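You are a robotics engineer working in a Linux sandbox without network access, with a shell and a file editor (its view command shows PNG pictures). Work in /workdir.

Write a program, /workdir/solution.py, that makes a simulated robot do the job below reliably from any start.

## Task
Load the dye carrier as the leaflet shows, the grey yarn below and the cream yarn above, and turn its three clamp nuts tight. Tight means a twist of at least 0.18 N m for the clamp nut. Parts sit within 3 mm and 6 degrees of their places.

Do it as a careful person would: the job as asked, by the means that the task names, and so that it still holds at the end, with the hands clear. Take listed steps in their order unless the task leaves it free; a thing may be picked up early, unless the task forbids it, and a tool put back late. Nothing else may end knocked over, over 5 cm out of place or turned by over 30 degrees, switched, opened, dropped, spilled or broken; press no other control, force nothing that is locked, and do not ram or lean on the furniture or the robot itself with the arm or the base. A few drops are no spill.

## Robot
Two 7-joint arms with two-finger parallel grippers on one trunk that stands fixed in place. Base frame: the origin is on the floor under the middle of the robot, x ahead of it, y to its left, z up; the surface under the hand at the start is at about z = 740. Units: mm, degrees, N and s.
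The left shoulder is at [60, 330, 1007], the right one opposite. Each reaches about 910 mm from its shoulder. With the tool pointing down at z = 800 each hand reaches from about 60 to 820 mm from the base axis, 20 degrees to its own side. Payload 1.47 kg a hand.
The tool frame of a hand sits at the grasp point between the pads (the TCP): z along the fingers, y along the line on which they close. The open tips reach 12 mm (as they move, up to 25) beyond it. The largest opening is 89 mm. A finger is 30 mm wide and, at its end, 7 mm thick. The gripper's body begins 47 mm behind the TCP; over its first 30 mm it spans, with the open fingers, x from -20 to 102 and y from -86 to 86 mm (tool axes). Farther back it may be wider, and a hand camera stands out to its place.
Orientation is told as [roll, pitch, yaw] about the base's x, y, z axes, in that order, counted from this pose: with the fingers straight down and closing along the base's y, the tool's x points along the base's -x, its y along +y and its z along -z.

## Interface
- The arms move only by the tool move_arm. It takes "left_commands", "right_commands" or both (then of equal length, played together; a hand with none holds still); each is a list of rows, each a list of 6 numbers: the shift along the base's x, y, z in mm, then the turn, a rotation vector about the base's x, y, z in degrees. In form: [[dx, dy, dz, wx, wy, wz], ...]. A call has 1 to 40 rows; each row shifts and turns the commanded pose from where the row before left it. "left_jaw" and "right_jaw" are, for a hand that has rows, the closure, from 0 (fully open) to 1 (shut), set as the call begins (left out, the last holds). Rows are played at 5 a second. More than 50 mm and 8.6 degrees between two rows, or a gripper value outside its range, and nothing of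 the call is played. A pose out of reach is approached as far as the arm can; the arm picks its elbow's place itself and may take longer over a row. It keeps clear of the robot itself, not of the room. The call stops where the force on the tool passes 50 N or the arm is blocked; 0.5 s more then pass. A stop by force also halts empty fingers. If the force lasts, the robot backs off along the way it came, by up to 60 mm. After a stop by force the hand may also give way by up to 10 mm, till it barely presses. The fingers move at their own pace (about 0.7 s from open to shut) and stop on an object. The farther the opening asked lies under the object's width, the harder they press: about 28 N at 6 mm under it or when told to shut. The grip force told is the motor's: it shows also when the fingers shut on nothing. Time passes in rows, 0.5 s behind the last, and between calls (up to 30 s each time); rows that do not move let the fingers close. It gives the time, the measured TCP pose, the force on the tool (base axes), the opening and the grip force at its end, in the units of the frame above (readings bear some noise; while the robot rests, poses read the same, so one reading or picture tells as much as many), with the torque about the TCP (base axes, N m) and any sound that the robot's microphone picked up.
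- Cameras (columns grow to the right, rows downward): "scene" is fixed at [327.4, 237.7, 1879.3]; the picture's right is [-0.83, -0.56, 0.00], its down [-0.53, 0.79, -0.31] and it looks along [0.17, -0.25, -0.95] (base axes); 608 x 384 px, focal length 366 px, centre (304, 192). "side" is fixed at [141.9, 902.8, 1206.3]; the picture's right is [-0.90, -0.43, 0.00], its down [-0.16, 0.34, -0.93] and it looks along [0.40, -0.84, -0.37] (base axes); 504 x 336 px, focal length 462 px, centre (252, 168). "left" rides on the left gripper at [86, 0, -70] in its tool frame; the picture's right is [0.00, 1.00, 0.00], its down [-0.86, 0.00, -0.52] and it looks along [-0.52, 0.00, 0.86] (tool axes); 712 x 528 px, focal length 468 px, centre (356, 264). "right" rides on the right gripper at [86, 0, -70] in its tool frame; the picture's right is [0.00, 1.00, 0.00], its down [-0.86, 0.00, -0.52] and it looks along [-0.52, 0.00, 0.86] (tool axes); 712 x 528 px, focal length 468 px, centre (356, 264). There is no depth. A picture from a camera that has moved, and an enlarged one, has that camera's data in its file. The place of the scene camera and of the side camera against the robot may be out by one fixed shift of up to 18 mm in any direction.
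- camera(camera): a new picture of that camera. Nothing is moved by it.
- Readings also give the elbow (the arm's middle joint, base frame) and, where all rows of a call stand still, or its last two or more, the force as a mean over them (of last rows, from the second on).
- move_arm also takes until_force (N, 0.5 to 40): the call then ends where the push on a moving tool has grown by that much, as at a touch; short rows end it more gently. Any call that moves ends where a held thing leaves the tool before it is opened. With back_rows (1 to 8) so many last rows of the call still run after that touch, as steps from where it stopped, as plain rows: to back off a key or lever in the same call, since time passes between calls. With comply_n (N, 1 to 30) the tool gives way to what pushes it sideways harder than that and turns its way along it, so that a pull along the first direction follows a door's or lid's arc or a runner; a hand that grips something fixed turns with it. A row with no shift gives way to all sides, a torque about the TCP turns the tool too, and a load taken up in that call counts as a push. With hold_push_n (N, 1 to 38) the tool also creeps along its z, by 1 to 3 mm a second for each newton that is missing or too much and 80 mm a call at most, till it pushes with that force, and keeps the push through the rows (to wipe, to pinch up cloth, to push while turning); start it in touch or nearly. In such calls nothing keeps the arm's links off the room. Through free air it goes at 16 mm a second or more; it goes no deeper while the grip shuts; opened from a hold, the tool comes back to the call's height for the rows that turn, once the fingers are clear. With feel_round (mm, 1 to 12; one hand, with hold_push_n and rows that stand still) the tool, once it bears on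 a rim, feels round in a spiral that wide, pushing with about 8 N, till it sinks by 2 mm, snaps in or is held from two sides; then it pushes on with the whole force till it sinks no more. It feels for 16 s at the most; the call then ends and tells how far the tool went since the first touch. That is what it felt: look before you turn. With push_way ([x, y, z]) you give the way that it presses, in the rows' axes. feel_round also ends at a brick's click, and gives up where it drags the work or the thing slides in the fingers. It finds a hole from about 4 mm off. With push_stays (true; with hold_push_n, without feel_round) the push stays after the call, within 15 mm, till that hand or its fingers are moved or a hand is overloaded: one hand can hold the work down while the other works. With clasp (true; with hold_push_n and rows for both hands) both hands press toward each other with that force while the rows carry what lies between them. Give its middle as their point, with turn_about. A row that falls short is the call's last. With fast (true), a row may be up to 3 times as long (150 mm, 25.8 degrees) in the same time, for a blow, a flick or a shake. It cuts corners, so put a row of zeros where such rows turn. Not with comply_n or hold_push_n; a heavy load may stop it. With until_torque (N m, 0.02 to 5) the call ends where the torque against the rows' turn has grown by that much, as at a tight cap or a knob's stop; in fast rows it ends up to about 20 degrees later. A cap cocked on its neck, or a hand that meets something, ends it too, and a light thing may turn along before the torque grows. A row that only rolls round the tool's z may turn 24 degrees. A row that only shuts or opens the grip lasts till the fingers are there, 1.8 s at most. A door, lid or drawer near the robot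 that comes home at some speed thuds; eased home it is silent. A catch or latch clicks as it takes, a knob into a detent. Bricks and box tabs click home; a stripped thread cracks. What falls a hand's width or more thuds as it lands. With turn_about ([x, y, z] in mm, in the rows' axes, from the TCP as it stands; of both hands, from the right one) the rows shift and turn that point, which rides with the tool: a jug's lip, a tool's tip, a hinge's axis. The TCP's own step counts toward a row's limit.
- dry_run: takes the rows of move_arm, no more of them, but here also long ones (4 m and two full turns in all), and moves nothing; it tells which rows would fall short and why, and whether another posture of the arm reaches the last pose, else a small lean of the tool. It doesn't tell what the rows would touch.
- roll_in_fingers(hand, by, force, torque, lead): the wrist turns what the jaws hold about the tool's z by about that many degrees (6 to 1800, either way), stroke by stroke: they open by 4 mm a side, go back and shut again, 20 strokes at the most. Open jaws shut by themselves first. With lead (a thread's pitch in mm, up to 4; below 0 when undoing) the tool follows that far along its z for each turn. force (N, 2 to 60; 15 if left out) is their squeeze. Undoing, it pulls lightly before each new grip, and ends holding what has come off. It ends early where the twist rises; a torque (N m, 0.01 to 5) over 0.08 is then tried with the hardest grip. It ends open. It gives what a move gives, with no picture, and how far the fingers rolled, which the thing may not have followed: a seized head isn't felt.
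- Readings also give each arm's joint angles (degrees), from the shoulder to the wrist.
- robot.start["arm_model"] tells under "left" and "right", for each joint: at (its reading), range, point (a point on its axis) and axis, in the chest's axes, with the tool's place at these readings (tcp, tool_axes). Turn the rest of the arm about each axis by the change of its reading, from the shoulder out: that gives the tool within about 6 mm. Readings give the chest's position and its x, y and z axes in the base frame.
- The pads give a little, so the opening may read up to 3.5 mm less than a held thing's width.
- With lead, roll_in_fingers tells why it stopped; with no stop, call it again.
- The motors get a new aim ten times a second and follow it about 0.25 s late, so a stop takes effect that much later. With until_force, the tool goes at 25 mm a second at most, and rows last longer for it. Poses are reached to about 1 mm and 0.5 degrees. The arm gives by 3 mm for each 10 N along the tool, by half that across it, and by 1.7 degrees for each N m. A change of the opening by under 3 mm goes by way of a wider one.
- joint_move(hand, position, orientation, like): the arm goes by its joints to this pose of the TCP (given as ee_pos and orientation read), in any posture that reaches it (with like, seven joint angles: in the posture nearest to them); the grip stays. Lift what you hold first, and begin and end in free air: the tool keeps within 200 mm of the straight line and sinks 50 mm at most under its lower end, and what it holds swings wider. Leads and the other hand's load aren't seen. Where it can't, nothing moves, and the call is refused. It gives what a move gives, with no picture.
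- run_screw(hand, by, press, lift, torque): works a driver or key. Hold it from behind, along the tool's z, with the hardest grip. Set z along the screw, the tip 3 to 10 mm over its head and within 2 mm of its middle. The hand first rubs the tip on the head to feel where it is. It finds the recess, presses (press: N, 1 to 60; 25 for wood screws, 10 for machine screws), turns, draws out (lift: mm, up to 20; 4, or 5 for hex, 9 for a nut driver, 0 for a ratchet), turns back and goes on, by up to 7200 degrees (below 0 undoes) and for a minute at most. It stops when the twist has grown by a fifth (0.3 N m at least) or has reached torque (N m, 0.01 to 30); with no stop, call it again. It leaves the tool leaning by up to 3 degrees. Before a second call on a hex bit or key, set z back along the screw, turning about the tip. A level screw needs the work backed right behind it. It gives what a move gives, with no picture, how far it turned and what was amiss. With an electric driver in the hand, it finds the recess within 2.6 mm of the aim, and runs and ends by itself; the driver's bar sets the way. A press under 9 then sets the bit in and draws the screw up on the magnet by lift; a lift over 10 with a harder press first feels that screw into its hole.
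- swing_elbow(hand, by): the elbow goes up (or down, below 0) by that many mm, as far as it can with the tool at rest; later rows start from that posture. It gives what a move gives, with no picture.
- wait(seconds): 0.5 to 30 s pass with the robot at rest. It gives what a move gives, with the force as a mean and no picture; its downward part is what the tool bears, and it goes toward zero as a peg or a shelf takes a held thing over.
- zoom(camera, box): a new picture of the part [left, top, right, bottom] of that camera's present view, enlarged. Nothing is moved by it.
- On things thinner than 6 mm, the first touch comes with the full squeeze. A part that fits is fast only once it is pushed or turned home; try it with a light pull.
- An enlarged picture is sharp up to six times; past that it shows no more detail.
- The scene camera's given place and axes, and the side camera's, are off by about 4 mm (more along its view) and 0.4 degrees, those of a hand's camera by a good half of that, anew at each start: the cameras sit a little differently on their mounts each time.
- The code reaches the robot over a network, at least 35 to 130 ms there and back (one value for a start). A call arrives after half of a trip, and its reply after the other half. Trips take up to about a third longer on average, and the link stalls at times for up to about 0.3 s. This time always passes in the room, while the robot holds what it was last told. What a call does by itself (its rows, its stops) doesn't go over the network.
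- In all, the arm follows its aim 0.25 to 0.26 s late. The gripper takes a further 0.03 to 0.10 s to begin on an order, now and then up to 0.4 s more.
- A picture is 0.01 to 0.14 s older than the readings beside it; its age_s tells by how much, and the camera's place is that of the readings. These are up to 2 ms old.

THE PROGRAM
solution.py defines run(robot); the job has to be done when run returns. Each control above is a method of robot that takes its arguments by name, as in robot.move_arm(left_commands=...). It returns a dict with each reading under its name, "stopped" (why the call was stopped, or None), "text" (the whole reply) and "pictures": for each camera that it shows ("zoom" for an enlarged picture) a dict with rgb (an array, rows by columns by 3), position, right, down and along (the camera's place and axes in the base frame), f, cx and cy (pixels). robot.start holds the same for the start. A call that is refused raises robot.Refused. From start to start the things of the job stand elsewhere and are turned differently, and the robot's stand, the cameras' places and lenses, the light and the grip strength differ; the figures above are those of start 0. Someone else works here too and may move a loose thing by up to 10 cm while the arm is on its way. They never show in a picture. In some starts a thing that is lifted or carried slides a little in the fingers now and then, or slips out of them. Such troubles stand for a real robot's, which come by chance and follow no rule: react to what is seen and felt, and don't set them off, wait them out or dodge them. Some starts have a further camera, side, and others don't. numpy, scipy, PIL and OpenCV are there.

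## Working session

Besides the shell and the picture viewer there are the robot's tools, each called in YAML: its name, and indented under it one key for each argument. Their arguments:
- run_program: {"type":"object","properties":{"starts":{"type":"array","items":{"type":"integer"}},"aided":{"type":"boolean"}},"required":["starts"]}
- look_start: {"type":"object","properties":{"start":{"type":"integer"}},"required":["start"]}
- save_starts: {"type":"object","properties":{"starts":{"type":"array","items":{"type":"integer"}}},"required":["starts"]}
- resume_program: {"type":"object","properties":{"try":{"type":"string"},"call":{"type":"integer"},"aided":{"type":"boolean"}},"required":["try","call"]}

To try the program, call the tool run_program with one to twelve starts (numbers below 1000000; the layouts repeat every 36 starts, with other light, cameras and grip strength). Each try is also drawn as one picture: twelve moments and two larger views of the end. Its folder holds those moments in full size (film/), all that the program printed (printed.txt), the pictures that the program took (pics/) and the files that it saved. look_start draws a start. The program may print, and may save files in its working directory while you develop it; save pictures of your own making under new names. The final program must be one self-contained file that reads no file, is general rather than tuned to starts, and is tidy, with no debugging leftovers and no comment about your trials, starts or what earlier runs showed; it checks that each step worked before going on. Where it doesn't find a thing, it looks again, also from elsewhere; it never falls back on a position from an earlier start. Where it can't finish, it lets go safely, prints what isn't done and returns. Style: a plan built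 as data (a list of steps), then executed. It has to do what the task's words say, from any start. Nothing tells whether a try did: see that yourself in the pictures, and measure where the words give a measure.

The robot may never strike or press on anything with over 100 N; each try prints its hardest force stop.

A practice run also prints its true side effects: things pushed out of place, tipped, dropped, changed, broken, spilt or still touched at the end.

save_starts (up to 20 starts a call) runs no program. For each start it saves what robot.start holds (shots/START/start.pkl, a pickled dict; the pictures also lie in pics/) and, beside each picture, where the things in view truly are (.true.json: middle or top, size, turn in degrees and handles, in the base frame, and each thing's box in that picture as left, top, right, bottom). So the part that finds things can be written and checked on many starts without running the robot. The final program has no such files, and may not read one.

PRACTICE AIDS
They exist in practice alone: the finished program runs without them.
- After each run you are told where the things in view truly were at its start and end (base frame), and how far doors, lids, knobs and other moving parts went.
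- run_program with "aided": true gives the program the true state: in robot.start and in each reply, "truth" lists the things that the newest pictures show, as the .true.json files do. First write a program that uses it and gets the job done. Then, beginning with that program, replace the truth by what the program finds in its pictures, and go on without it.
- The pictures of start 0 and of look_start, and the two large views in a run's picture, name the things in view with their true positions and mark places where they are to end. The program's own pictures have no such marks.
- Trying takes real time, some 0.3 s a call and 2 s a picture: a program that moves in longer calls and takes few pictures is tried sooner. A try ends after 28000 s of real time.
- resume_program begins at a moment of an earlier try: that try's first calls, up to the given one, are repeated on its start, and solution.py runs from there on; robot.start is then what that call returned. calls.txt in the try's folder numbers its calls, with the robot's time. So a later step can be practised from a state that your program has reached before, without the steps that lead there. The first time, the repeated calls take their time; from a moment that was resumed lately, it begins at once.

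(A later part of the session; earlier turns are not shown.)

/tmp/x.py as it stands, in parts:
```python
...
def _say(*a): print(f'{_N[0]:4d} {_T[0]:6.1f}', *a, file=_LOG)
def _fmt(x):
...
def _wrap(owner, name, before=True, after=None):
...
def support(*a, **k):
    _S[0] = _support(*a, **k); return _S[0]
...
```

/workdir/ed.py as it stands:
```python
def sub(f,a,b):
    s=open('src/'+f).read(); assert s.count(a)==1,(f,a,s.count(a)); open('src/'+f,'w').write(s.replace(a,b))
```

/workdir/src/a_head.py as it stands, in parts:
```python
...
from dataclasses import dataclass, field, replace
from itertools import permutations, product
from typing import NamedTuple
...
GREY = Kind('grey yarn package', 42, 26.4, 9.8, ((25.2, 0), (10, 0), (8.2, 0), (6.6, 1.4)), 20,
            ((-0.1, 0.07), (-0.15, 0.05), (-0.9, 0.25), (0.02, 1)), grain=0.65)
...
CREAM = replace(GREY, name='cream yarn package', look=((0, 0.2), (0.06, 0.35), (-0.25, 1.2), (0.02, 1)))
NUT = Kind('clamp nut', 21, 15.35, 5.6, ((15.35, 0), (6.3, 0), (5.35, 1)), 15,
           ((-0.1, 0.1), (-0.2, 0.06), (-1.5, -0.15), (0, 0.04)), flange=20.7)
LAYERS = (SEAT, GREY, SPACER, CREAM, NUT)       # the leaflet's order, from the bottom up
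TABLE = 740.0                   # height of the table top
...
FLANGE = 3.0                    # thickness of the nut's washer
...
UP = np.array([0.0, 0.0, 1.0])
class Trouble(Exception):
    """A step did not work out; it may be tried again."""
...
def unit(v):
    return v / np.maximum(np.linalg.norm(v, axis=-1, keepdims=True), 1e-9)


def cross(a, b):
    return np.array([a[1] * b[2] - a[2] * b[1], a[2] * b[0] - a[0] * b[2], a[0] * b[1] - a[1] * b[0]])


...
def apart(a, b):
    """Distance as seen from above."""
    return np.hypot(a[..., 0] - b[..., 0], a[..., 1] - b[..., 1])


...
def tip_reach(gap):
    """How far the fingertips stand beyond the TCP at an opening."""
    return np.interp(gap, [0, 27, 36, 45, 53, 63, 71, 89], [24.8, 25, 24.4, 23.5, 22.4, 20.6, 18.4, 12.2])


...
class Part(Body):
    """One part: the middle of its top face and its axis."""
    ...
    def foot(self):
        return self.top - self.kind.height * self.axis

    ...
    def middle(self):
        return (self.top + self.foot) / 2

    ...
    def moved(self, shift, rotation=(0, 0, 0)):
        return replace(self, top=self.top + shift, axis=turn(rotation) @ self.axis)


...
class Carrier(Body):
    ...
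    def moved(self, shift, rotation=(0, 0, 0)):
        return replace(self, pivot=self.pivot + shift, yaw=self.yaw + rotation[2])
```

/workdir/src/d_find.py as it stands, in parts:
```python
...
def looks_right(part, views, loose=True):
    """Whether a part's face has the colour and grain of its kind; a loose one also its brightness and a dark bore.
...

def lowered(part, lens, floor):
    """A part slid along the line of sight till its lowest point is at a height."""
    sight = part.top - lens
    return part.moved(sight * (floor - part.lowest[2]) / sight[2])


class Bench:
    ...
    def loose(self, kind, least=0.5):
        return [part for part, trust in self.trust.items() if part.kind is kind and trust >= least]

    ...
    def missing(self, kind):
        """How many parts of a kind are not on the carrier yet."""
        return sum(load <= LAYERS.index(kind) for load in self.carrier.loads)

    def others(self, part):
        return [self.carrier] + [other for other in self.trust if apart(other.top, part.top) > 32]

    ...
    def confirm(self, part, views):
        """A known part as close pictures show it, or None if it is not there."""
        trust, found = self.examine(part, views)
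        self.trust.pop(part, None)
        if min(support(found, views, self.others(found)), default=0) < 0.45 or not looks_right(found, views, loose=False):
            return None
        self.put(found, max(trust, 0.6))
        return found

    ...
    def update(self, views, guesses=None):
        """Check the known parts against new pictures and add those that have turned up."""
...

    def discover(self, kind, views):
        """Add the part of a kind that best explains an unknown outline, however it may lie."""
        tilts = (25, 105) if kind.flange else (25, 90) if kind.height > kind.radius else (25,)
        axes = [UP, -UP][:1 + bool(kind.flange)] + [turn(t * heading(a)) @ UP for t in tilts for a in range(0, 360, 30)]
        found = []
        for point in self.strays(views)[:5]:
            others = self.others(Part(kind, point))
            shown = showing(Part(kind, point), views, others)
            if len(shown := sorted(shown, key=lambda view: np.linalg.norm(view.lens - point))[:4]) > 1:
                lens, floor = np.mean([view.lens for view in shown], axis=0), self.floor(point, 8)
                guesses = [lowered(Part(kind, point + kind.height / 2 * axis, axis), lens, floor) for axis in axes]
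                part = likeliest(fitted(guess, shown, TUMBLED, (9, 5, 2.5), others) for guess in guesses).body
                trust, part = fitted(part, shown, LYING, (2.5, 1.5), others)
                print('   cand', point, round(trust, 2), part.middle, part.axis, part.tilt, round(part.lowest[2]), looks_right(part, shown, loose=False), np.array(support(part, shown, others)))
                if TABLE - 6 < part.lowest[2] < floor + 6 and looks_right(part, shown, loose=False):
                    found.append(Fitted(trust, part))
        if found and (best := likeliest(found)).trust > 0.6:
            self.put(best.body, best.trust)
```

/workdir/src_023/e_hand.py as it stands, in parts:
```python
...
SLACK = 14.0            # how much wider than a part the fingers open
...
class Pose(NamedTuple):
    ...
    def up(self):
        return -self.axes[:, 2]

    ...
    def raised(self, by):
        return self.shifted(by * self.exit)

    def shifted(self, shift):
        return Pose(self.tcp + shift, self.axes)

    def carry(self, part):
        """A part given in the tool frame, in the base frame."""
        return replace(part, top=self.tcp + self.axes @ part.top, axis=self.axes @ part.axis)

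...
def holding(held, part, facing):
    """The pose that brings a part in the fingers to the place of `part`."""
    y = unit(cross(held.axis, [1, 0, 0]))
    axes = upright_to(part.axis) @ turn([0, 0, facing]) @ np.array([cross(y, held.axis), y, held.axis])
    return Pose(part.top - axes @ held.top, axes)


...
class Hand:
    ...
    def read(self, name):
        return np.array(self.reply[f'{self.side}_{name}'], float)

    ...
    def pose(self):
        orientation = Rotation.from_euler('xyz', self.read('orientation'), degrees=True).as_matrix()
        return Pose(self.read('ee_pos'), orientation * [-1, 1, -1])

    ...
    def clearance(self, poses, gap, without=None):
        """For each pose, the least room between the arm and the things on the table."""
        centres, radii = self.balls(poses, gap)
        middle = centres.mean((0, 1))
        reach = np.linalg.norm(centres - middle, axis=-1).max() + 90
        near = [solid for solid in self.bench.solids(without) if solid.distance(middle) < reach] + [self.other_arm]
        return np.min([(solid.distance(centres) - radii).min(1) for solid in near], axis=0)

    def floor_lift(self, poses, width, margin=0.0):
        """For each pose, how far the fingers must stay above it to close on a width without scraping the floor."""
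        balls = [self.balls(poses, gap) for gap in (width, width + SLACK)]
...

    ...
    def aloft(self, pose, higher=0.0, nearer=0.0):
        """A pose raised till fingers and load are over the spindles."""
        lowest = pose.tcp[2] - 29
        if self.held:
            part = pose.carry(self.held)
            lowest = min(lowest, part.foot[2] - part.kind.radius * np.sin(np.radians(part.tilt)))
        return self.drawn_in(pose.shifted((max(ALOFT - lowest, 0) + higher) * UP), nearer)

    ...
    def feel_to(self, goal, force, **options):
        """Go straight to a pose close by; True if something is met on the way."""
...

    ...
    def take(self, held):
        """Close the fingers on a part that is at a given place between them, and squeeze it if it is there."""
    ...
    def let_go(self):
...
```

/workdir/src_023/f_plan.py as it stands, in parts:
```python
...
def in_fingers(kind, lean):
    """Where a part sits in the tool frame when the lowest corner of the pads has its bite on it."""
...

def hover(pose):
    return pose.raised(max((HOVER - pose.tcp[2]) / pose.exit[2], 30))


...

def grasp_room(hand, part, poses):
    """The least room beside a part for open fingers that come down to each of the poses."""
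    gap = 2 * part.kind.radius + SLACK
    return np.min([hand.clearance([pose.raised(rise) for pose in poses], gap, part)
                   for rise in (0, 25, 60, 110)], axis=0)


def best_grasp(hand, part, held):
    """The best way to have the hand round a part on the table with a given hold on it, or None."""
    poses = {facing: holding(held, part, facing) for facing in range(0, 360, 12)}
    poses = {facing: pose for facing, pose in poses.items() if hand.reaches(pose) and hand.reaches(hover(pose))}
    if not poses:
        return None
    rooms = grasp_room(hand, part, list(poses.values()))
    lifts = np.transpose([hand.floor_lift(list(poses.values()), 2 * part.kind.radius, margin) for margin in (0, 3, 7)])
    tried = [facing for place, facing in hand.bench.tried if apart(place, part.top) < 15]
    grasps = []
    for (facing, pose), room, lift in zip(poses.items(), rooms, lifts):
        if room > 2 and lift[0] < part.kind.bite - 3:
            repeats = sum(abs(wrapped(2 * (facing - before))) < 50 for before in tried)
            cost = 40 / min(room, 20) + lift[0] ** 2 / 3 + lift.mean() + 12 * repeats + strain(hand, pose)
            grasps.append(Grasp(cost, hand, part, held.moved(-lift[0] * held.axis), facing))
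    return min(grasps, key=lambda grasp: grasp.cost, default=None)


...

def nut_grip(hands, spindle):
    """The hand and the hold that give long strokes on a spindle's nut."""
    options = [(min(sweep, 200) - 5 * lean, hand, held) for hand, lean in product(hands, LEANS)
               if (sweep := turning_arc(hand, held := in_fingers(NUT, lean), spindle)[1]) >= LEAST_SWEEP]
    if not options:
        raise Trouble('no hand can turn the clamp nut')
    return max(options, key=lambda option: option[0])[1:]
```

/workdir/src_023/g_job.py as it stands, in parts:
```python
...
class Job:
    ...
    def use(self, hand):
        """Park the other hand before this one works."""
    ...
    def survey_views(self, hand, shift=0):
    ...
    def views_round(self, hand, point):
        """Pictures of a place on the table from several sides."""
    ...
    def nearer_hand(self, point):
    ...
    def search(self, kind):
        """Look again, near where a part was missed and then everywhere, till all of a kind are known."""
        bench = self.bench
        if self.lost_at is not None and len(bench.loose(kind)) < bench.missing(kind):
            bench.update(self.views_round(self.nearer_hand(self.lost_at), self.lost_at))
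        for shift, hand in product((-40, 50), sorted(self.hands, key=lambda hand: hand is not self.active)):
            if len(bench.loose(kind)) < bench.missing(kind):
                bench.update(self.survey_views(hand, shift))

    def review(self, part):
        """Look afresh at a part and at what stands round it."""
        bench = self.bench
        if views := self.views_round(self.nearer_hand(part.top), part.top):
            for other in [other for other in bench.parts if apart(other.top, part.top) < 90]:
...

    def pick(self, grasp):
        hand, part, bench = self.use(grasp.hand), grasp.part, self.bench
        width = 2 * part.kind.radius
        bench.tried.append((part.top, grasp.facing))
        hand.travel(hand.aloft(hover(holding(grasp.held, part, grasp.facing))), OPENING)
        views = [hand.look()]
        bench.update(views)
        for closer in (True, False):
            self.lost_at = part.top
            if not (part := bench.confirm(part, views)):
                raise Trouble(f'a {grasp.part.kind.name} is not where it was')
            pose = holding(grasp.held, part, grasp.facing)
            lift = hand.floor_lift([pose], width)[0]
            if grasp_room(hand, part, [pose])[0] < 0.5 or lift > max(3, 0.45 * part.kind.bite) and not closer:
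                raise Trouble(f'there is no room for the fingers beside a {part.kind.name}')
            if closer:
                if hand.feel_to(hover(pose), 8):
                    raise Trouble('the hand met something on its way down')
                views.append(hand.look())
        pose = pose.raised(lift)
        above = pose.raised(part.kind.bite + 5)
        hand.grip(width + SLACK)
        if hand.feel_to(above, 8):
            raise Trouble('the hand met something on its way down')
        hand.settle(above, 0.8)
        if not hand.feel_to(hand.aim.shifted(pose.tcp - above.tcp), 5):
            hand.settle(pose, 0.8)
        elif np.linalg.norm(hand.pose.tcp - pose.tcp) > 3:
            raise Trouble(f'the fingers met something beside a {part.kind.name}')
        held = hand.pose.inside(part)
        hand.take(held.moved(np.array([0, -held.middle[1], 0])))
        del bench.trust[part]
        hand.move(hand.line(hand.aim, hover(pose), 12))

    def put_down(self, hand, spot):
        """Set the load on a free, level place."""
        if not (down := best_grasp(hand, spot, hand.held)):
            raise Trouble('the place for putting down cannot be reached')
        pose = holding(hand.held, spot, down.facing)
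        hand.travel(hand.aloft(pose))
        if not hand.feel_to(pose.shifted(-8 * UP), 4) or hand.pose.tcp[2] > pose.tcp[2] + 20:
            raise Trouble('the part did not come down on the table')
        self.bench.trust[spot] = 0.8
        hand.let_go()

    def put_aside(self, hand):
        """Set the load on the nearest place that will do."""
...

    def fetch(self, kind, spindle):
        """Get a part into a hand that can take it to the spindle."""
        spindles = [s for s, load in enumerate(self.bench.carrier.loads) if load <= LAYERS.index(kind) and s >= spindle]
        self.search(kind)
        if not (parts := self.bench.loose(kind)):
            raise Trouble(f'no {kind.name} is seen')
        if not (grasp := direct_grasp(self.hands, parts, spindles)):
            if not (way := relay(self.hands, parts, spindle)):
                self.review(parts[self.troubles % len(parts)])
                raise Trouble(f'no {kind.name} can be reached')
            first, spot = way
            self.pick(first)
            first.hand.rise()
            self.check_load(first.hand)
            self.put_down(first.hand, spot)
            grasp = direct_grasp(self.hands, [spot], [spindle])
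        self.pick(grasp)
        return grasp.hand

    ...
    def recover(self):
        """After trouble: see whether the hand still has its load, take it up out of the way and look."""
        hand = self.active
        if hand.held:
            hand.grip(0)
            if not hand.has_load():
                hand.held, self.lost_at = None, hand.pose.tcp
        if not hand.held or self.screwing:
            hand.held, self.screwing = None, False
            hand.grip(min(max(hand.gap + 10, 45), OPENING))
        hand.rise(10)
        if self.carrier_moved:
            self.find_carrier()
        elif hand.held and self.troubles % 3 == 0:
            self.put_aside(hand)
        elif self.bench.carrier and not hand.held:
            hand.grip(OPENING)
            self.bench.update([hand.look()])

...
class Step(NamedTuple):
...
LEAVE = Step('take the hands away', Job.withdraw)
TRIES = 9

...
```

```bash
cd /workdir && python3 - <<'E'
from ed import sub
import re
s=open('src/d_find.py').read()
s=re.sub(r"                print\('   cand'.*\n",'',s); s=re.sub(r"        self.scores = .*\n",'',s)
open('src/d_find.py','w').write(s)
sub('d_find.py','''                if TABLE - 6 < part.lowest[2] < floor + 6 and looks_right(part, shown, loose=False):
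''','''                if TABLE - 6 < part.lowest[2] < floor + 6 and is_plain(part, shown, others):
''')
sub('d_find.py','''        if min(support(found, views, self.others(found)), default=0) < 0.45 or not looks_right(found, views, loose=False):
''','''        if not is_plain(found, views, self.others(found)):
''')
sub('d_find.py','''def lowered(part''','''def is_plain(part, views, others):
    """Whether every picture bears a fitted part out."""
    return min(support(part, views, others), default=0) > 0.45 and looks_right(part, views, loose=False)


def lowered(part''')
sub('e_hand.py','''    y = unit(cross(held.axis, [1, 0, 0]))
''','''    y = unit(held.axis[1] * held.axis - [0, 1, 0])
''')
sub('e_hand.py','''        lowest = pose.tcp[2] - 29
        if self.held:
            part = pose.carry(self.held)
            lowest = min(lowest, part.foot[2] - part.kind.radius * np.sin(np.radians(part.tilt)))
''','''        lowest = min(pose.tcp[2] - 29, pose.carry(self.held).lowest[2] if self.held else np.inf)
''')
sub('f_plan.py','''def hover(pose):''','''def by_the_waist(kind, lean):
    """Where a fallen part sits in the tool frame when the pads have it by its widest place."""
    wide = replace(kind, name=f'fallen {kind.name}', radius=max(kind.radius, kind.flange))
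    axis = in_fingers(kind, lean).axis
    waist = kind.height - FLANGE / 2 if kind.flange else kind.height / 2
    return Part(wide, (tip_reach(2 * wide.radius) - 9) * UP + waist * axis, axis)


def hover(pose):''')
sub('f_plan.py','''def grasp_room(hand, part, poses):
    """The least room beside a part for open fingers that come down to each of the poses."""
    gap = 2 * part.kind.radius + SLACK
    return np.min([hand.clearance([pose.raised(rise) for pose in poses], gap, part)
''','''def grasp_room(hand, part, poses, width):
    """The least room beside a part for open fingers that come down to each of the poses."""
    return np.min([hand.clearance([pose.raised(rise) for pose in poses], width + SLACK, part)
''')
sub('f_plan.py','''    rooms = grasp_room(hand, part, list(poses.values()))
    lifts = np.transpose([hand.floor_lift(list(poses.values()), 2 * part.kind.radius, margin) for margin in (0, 3, 7)])
''','''    width = 2 * held.kind.radius
    rooms = grasp_room(hand, part, list(poses.values()), width)
    lifts = np.transpose([hand.floor_lift(list(poses.values()), width, margin) for margin in (0, 3, 7)])
''')
sub('f_plan.py','''held.moved(-lift[0] * held.axis), facing''','''held.moved(-lift[0] * pose.exit @ pose.axes), facing''')
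sub('f_plan.py','''def nut_grip(''','''def righting_grasp(hands, part):
    """The best grasp of a fallen part and the lean at which the hand then has it about a right angle further up."""
    options = [(grasp, last) for hand, (first, last), sense in product(hands, SWINGS, (-1, 1))
               if (sense * (last - first) > 0 or not part.kind.flange)
               and (grasp := best_grasp(hand, part, by_the_waist(part.kind, first + sense * part.tilt)))]
    if not options:
        raise Trouble(f'a fallen {part.kind.name} cannot be reached')
    return min(options, key=lambda option: option[0].cost)


def nut_grip(''')
sub('f_plan.py','''HOVER = ''','''SWINGS = ((50, -28), (35, -28), (-15, 55), (0, 55))     # leans at which a fallen part is taken and put down
HOVER = ''')
sub('g_job.py','''    def pick(self, grasp):
        hand, part, bench = self.use(grasp.hand), grasp.part, self.bench
        width = 2 * part.kind.radius
''','''    def pick(self, grasp, treat_as=None):
        """Look at a part from close by, take it and lift it a little."""
        hand, part, bench = self.use(grasp.hand), grasp.part, self.bench
        width = 2 * grasp.held.kind.radius
''')
sub('g_job.py','grasp_room(hand, part, [pose])[0]','grasp_room(hand, part, [pose], width)[0]')
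sub('g_job.py','''        hand.take(held.moved(np.array([0, -held.middle[1], 0])))''','''        hand.take(treat_as or held.moved(np.array([0, -held.middle[1], 0])))''')
sub('g_job.py','''        if not hand.feel_to(pose.shifted(-8 * UP), 4) or hand.pose.tcp[2] > pose.tcp[2] + 20:
            raise Trouble('the part did not come down on the table')
        self.bench.trust[spot] = 0.8
        hand.let_go()
''','''        if not hand.feel_to(pose.shifted(-25 * UP), 4) or hand.pose.tcp[2] > pose.tcp[2] + 25:
            raise Trouble('the part did not come down on the table')
        if spot.kind in LAYERS:
            self.bench.trust[spot] = 0.8
        self.lost_at = spot.top
        hand.let_go()
''')
sub('g_job.py','''        self.search(kind)
        if not (parts := self.bench.loose(kind)):
            raise Trouble(f'no {kind.name} is seen')
''','''        self.search(kind)
        if not self.bench.loose(kind):
            raise Trouble(f'no {kind.name} is seen')
        if not (parts := [part for part in self.bench.loose(kind) if not part.fallen]):
            self.stand_up(self.bench.loose(kind)[0])
            raise Trouble(f'a {kind.name} had fallen over')
''')
sub('g_job.py','''    def fetch(self''','''    def stand_up(self, part):
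        """Swing a fallen part most of a right angle toward the upright and let it tip the rest of the way."""
        grasp, lean = righting_grasp(self.hands, part)
        self.pick(grasp, treat_as=in_fingers(grasp.held.kind, lean))
        self.put_aside(grasp.hand)

    def fetch(self''')
sub('g_job.py','''        elif hand.held and self.troubles % 3 == 0:''','''        elif hand.held and (self.troubles % 3 == 0 or hand.held.kind not in LAYERS):''')
sub('g_job.py','''        bench = self.bench
        if self.lost_at is not None and len(bench.loose(kind)) < bench.missing(kind):
            bench.update(self.views_round(self.nearer_hand(self.lost_at), self.lost_at))
        for shift, hand in product((-40, 50), sorted(self.hands, key=lambda hand: hand is not self.active)):
            if len(bench.loose(kind)) < bench.missing(kind):
                bench.update(self.survey_views(hand, shift))
''','''        bench = self.bench
        looks = [partial(self.survey_views, hand, shift + 9 * (self.troubles % 4))
                 for shift in (-55, 35) for hand in sorted(self.hands, key=lambda hand: hand is not self.active)]
        if self.lost_at is not None:
            looks.insert(0, partial(self.views_round, self.nearer_hand(self.lost_at), self.lost_at))
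        for look in looks:
            if bench.lacks(kind) and (views := look()):
                bench.update(views)
                if bench.lacks(kind):
                    bench.discover(kind, views)
''')
sub('d_find.py','''    def others(self, part):''','''    def lacks(self, kind):
        return len(self.loose(kind)) < self.missing(kind)

    def others(self, part):''')
sub('a_head.py','''from itertools''','''from functools import partial
from itertools''')
sub('g_job.py','TRIES = 9','TRIES = 12')
E
cat > x_lay.py <<'E'

# ---- development: lay parts down on purpose, then go on
def _lay(self, kind, times):
    part = max(self.bench.loose(kind), key=lambda p: -min(apart(h.shoulder, p.top) for h in self.hands) - 10 * p.tilt)
    for _ in range(times):
        flipped = replace(part, top=part.foot, axis=-part.axis)
        opts = [(g, last) for hand, (first, last), sense in product(self.hands, ((50, -30), (-15, 58)), (1, -1))
                if (not part.tilt or sense * (last - first) < 0)
                and (g := best_grasp(hand, part, in_fingers(kind, first) if not part.tilt else by_the_waist(kind, first + sense * part.tilt)))]
        g, last = min(opts, key=lambda o: o[0].cost)
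        wide = replace(g.held.kind, name='laid')
        self.pick(g, treat_as=in_fingers(wide, last)); self.put_aside(g.hand)
        n = set(self.bench.parts); self.search(kind)
        part = next(p for p in self.bench.loose(kind) if p not in n)
        _say('LAID', _fmt(part), part.tilt); print('laid', _fmt(part), part.tilt)
def _up(self, kind):
    for _ in range(4):
        self.search(kind)
        fallen = [p for p in self.bench.loose(kind) if p.fallen]
        print(kind.name, [p.tilt for p in self.bench.loose(kind)])
        if not fallen: return
        self.stand_up(fallen[0])
_wrap(Bench, 'discover', True, lambda o, b, k, v: _say('   known', _fmt(b.loose(k))))
_wrap(Job, 'stand_up')
PLAN = PLAN[:1] + [s for k, n in ((GREY, 1), (NUT, 2), (CREAM, 1)) for s in (Step('lay', _lay, (k, n)), Step('up', _up, (k,)))]
TRIES = 3
E
cat x_log.py x_lay.py > /tmp/x.py; ./build.sh /tmp/x.py; python3 undef.py
```

```text
unused {'_lay', '_up', '_JOB'}
unused methods []
```

run_program:
  starts: [42,43,44]

```text
start 42: the program crashed; ended at 426 s after 211 calls; force stops 0; side effects: none; picture: runs/024_start42/film.png
truly, at the start (base frame, mm): dye carrier middle [551.0, -10.0, 809.0], turned 178.0 degrees; grey yarn package middle [467.0, 124.0, 761.0], turned -121.0 degrees; grey yarn package middle [447.0, 293.0, 766.0], turned 122.0 degrees; grey yarn package middle [659.0, 123.0, 761.0], turned 109.0 degrees; cream yarn package middle [818.0, 297.0, 761.0], turned 4.0 degrees; cream yarn package middle [757.0, 64.0, 761.0], turned 76.0 degrees; cream yarn package middle [539.0, 538.0, 761.0], turned 25.0 degrees; steel seat middle [707.0, -456.0, 746.0], turned -105.0 degrees; red spacer middle [771.0, -292.0, 744.0], turned -106.0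 degrees; steel seat middle [553.0, -194.0, 755.0], turned -180.0 degrees; red spacer middle [817.0, -391.0, 744.0], turned -17.0 degrees; steel seat middle [516.0, -107.0, 746.0], turned -21.0 degrees; red spacer middle [448.0, -237.0, 752.0], turned 64.0 degrees; clamp nut middle [718.0, -99.0, 750.0], turned 156.0 degrees; clamp nut middle [591.0, -460.0, 750.0], turned -91.0 degrees; clamp nut middle [680.0, -223.0, 759.0], turned -69.0 degrees
truly, at the end (base frame, mm): dye carrier middle [551.0, -10.0, 809.0], turned 178.0 degrees; grey yarn package middle [456.0, 130.0, 767.0], turned -79.0 degrees; grey yarn package middle [447.0, 293.0, 766.0], turned 122.0 degrees; grey yarn package middle [659.0, 123.0, 761.0], turned 109.0 degrees; cream yarn package middle [818.0, 297.0, 761.0], turned 4.0 degrees; cream yarn package middle [757.0, 64.0, 761.0], turned 76.0 degrees; cream yarn package middle [539.0, 538.0, 761.0], turned 25.0 degrees; steel seat middle [707.0, -456.0, 746.0], turned -105.0 degrees; red spacer middle [771.0, -292.0, 744.0], turned -106.0 degrees; steel seat middle [553.0, -194.0, 755.0], turned -180.0 degrees; red spacer middle [817.0, -391.0, 744.0], turned -17.0 degrees; steel seat middle [516.0, -107.0, 746.0], turned -21.0 degrees; red spacer middle [448.0, -237.0, 752.0], turned 64.0 degrees; clamp nut middle [718.0, -99.0, 750.0], turned 156.0 degrees; clamp nut middle [591.0, -460.0, 750.0], turned -91.0 degrees; clamp nut middle [680.0, -223.0, 759.0], turned -69.0 degrees
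Traceback (most recent call last):
  File "solution.py", line 1795, in run
    _run(_Robot(robot))
    ~~~~^^^^^^^^^^^^^^^
  File "solution.py", line 1721, in run
    while to_do and attempt(job, to_do[0], robot.Refused):
                    ~~~~~~~^^^^^^^^^^^^^^^^^^^^^^^^^^^^^^
  File "solution.py", line 1710, in attempt
    step.skill(job, *step.arguments)
    ~~~~~~~~~~^^^^^^^^^^^^^^^^^^^^^^
  File "solution.py", line 1810, in _lay
    part = next(p for p in self.bench.loose(kind) if p not in n)
StopIteration

start 43: the program ran to its end; ended at 307 s after 133 calls; force stops 0; side effects: dye nut is still touched; picture: runs/024_start43/film.png
truly, at the start (base frame, mm): dye carrier middle [686.0, 107.0, 809.0], turned -59.0 degrees; grey yarn package middle [836.0, 452.0, 761.0], turned 100.0 degrees; grey yarn package middle [461.0, -38.0, 761.0], turned -3.0 degrees; grey yarn package middle [660.0, 407.0, 770.0], turned -119.0 degrees; cream yarn package middle [413.0, 222.0, 761.0], turned 111.0 degrees; cream yarn package middle [503.0, 199.0, 761.0], turned 66.0 degrees; cream yarn package middle [486.0, 108.0, 761.0], turned -82.0 degrees; steel seat middle [435.0, -206.0, 746.0], turned 81.0 degrees; red spacer middle [621.0, -351.0, 753.0], turned -109.0 degrees; steel seat middle [703.0, -352.0, 755.0], turned -113.0 degrees; red spacer middle [544.0, -257.0, 753.0], turned 16.0 degrees; steel seat middle [460.0, -370.0, 755.0], turned 29.0 degrees; red spacer middle [544.0, -451.0, 744.0], turned 87.0 degrees; clamp nut middle [591.0, -176.0, 759.0], turned 158.0 degrees; clamp nut middle [580.0, -93.0, 750.0], turned -42.0 degrees; clamp nut middle [819.0, -283.0, 750.0], turned -96.0 degrees
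truly, at the end (base frame, mm): dye carrier middle [686.0, 107.0, 809.0], turned -59.0 degrees; grey yarn package middle [836.0, 452.0, 761.0], turned 100.0 degrees; grey yarn package middle [487.0, -44.0, 761.0], turned -11.0 degrees; grey yarn package middle [660.0, 407.0, 770.0], turned -119.0 degrees; cream yarn package middle [413.0, 222.0, 761.0], turned 111.0 degrees; cream yarn package middle [503.0, 199.0, 761.0], turned 66.0 degrees; cream yarn package middle [486.0, 108.0, 761.0], turned -82.0 degrees; steel seat middle [435.0, -206.0, 746.0], turned 81.0 degrees; red spacer middle [621.0, -351.0, 753.0], turned -109.0 degrees; steel seat middle [703.0, -352.0, 755.0], turned -113.0 degrees; red spacer middle [544.0, -257.0, 753.0], turned 16.0 degrees; steel seat middle [460.0, -370.0, 755.0], turned 29.0 degrees; red spacer middle [544.0, -451.0, 744.0], turned 87.0 degrees; clamp nut middle [590.0, -174.0, 959.0], turned 158.0 degrees; clamp nut middle [580.0, -93.0, 750.0], turned -42.0 degrees; clamp nut middle [819.0, -283.0, 750.0], turned -96.0 degrees
laid grey [497.73 -39.54 761.06][ 0.84  0.54 -0.1 ] 95.8
grey yarn package [np.float64(0.0), np.float64(0.0), np.float64(95.8)]
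grey yarn package [np.float64(0.0), np.float64(0.0), np.float64(0.0)]
Trouble with "lay": there is no free place on the table
Trouble with "lay": there is no free place on the table
Trouble with "lay": there is no free place on the table
Trouble with "take the hands away": there is no free place on the table
Trouble with "take the hands away": there is no free place on the table
Trouble with "take the hands away": there is no free place on the table
Not done: lay; up; lay; up; take the hands away

start 44: the program ran to its end; ended at 485 s after 216 calls; force stops 0; side effects: dye nut is still touched; picture: runs/024_start44/film.png
truly, at the start (base frame, mm): dye carrier middle [506.0, 135.0, 809.0], turned -168.0 degrees; grey yarn package middle [607.0, 452.0, 770.0], turned 85.0 degrees; grey yarn package middle [611.0, 558.0, 761.0], turned 12.0 degrees; grey yarn package middle [447.0, 490.0, 770.0], turned 109.0 degrees; cream yarn package middle [711.0, 204.0, 761.0], turned -101.0 degrees; cream yarn package middle [411.0, 277.0, 766.0], turned -94.0 degrees; cream yarn package middle [753.0, 425.0, 761.0], turned 24.0 degrees; steel seat middle [698.0, -108.0, 752.0], turned -21.0 degrees; red spacer middle [425.0, -431.0, 744.0], turned 74.0 degrees; steel seat middle [542.0, -54.0, 746.0], turned 139.0 degrees; red spacer middle [396.0, -108.0, 751.0], turned -78.0 degrees; steel seat middle [796.0, -350.0, 746.0], turned -117.0 degrees; red spacer middle [412.0, 8.0, 744.0], turned -14.0 degrees; clamp nut middle [551.0, -345.0, 759.0], turned 127.0 degrees; clamp nut middle [632.0, -1.0, 750.0], turned -9.0 degrees; clamp nut middle [814.0, -253.0, 750.0], turned 123.0 degrees
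truly, at the end (base frame, mm): dye carrier middle [506.0, 135.0, 809.0], turned -168.0 degrees; grey yarn package middle [607.0, 452.0, 770.0], turned 85.0 degrees; grey yarn package middle [611.0, 558.0, 761.0], turned 12.0 degrees; grey yarn package middle [432.0, 426.0, 770.0], turned 29.0 degrees; cream yarn package middle [711.0, 204.0, 761.0], turned -101.0 degrees; cream yarn package middle [411.0, 277.0, 766.0], turned -94.0 degrees; cream yarn package middle [753.0, 425.0, 761.0], turned 24.0 degrees; steel seat middle [698.0, -108.0, 752.0], turned -21.0 degrees; red spacer middle [425.0, -431.0, 744.0], turned 74.0 degrees; steel seat middle [542.0, -54.0, 746.0], turned 139.0 degrees; red spacer middle [396.0, -108.0, 751.0], turned -78.0 degrees; steel seat middle [796.0, -350.0, 746.0], turned -117.0 degrees; red spacer middle [412.0, 8.0, 744.0], turned -14.0 degrees; clamp nut middle [552.0, -346.0, 950.0], turned 127.0 degrees; clamp nut middle [632.0, -1.0, 750.0], turned -9.0 degrees; clamp nut middle [814.0, -253.0, 750.0], turned 123.0 degrees
laid grey [419.42 456.1  775.92][-0.65  0.76  0.  ] 89.9
grey yarn package [np.float64(0.0), np.float64(0.0), np.float64(89.9)]
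grey yarn package [np.float64(0.0), np.float64(0.0), np.float64(0.0)]
Trouble with "lay": the hand met something on its way down
Trouble with "lay": there is no free place on the table
Trouble with "lay": there is no free place on the table
Trouble with "take the hands away": there is no free place on the table
Trouble with "take the hands away": there is no free place on the table
Trouble with "take the hands away": there is no free place on the table
Not done: lay; up; lay; up; take the hands away
```

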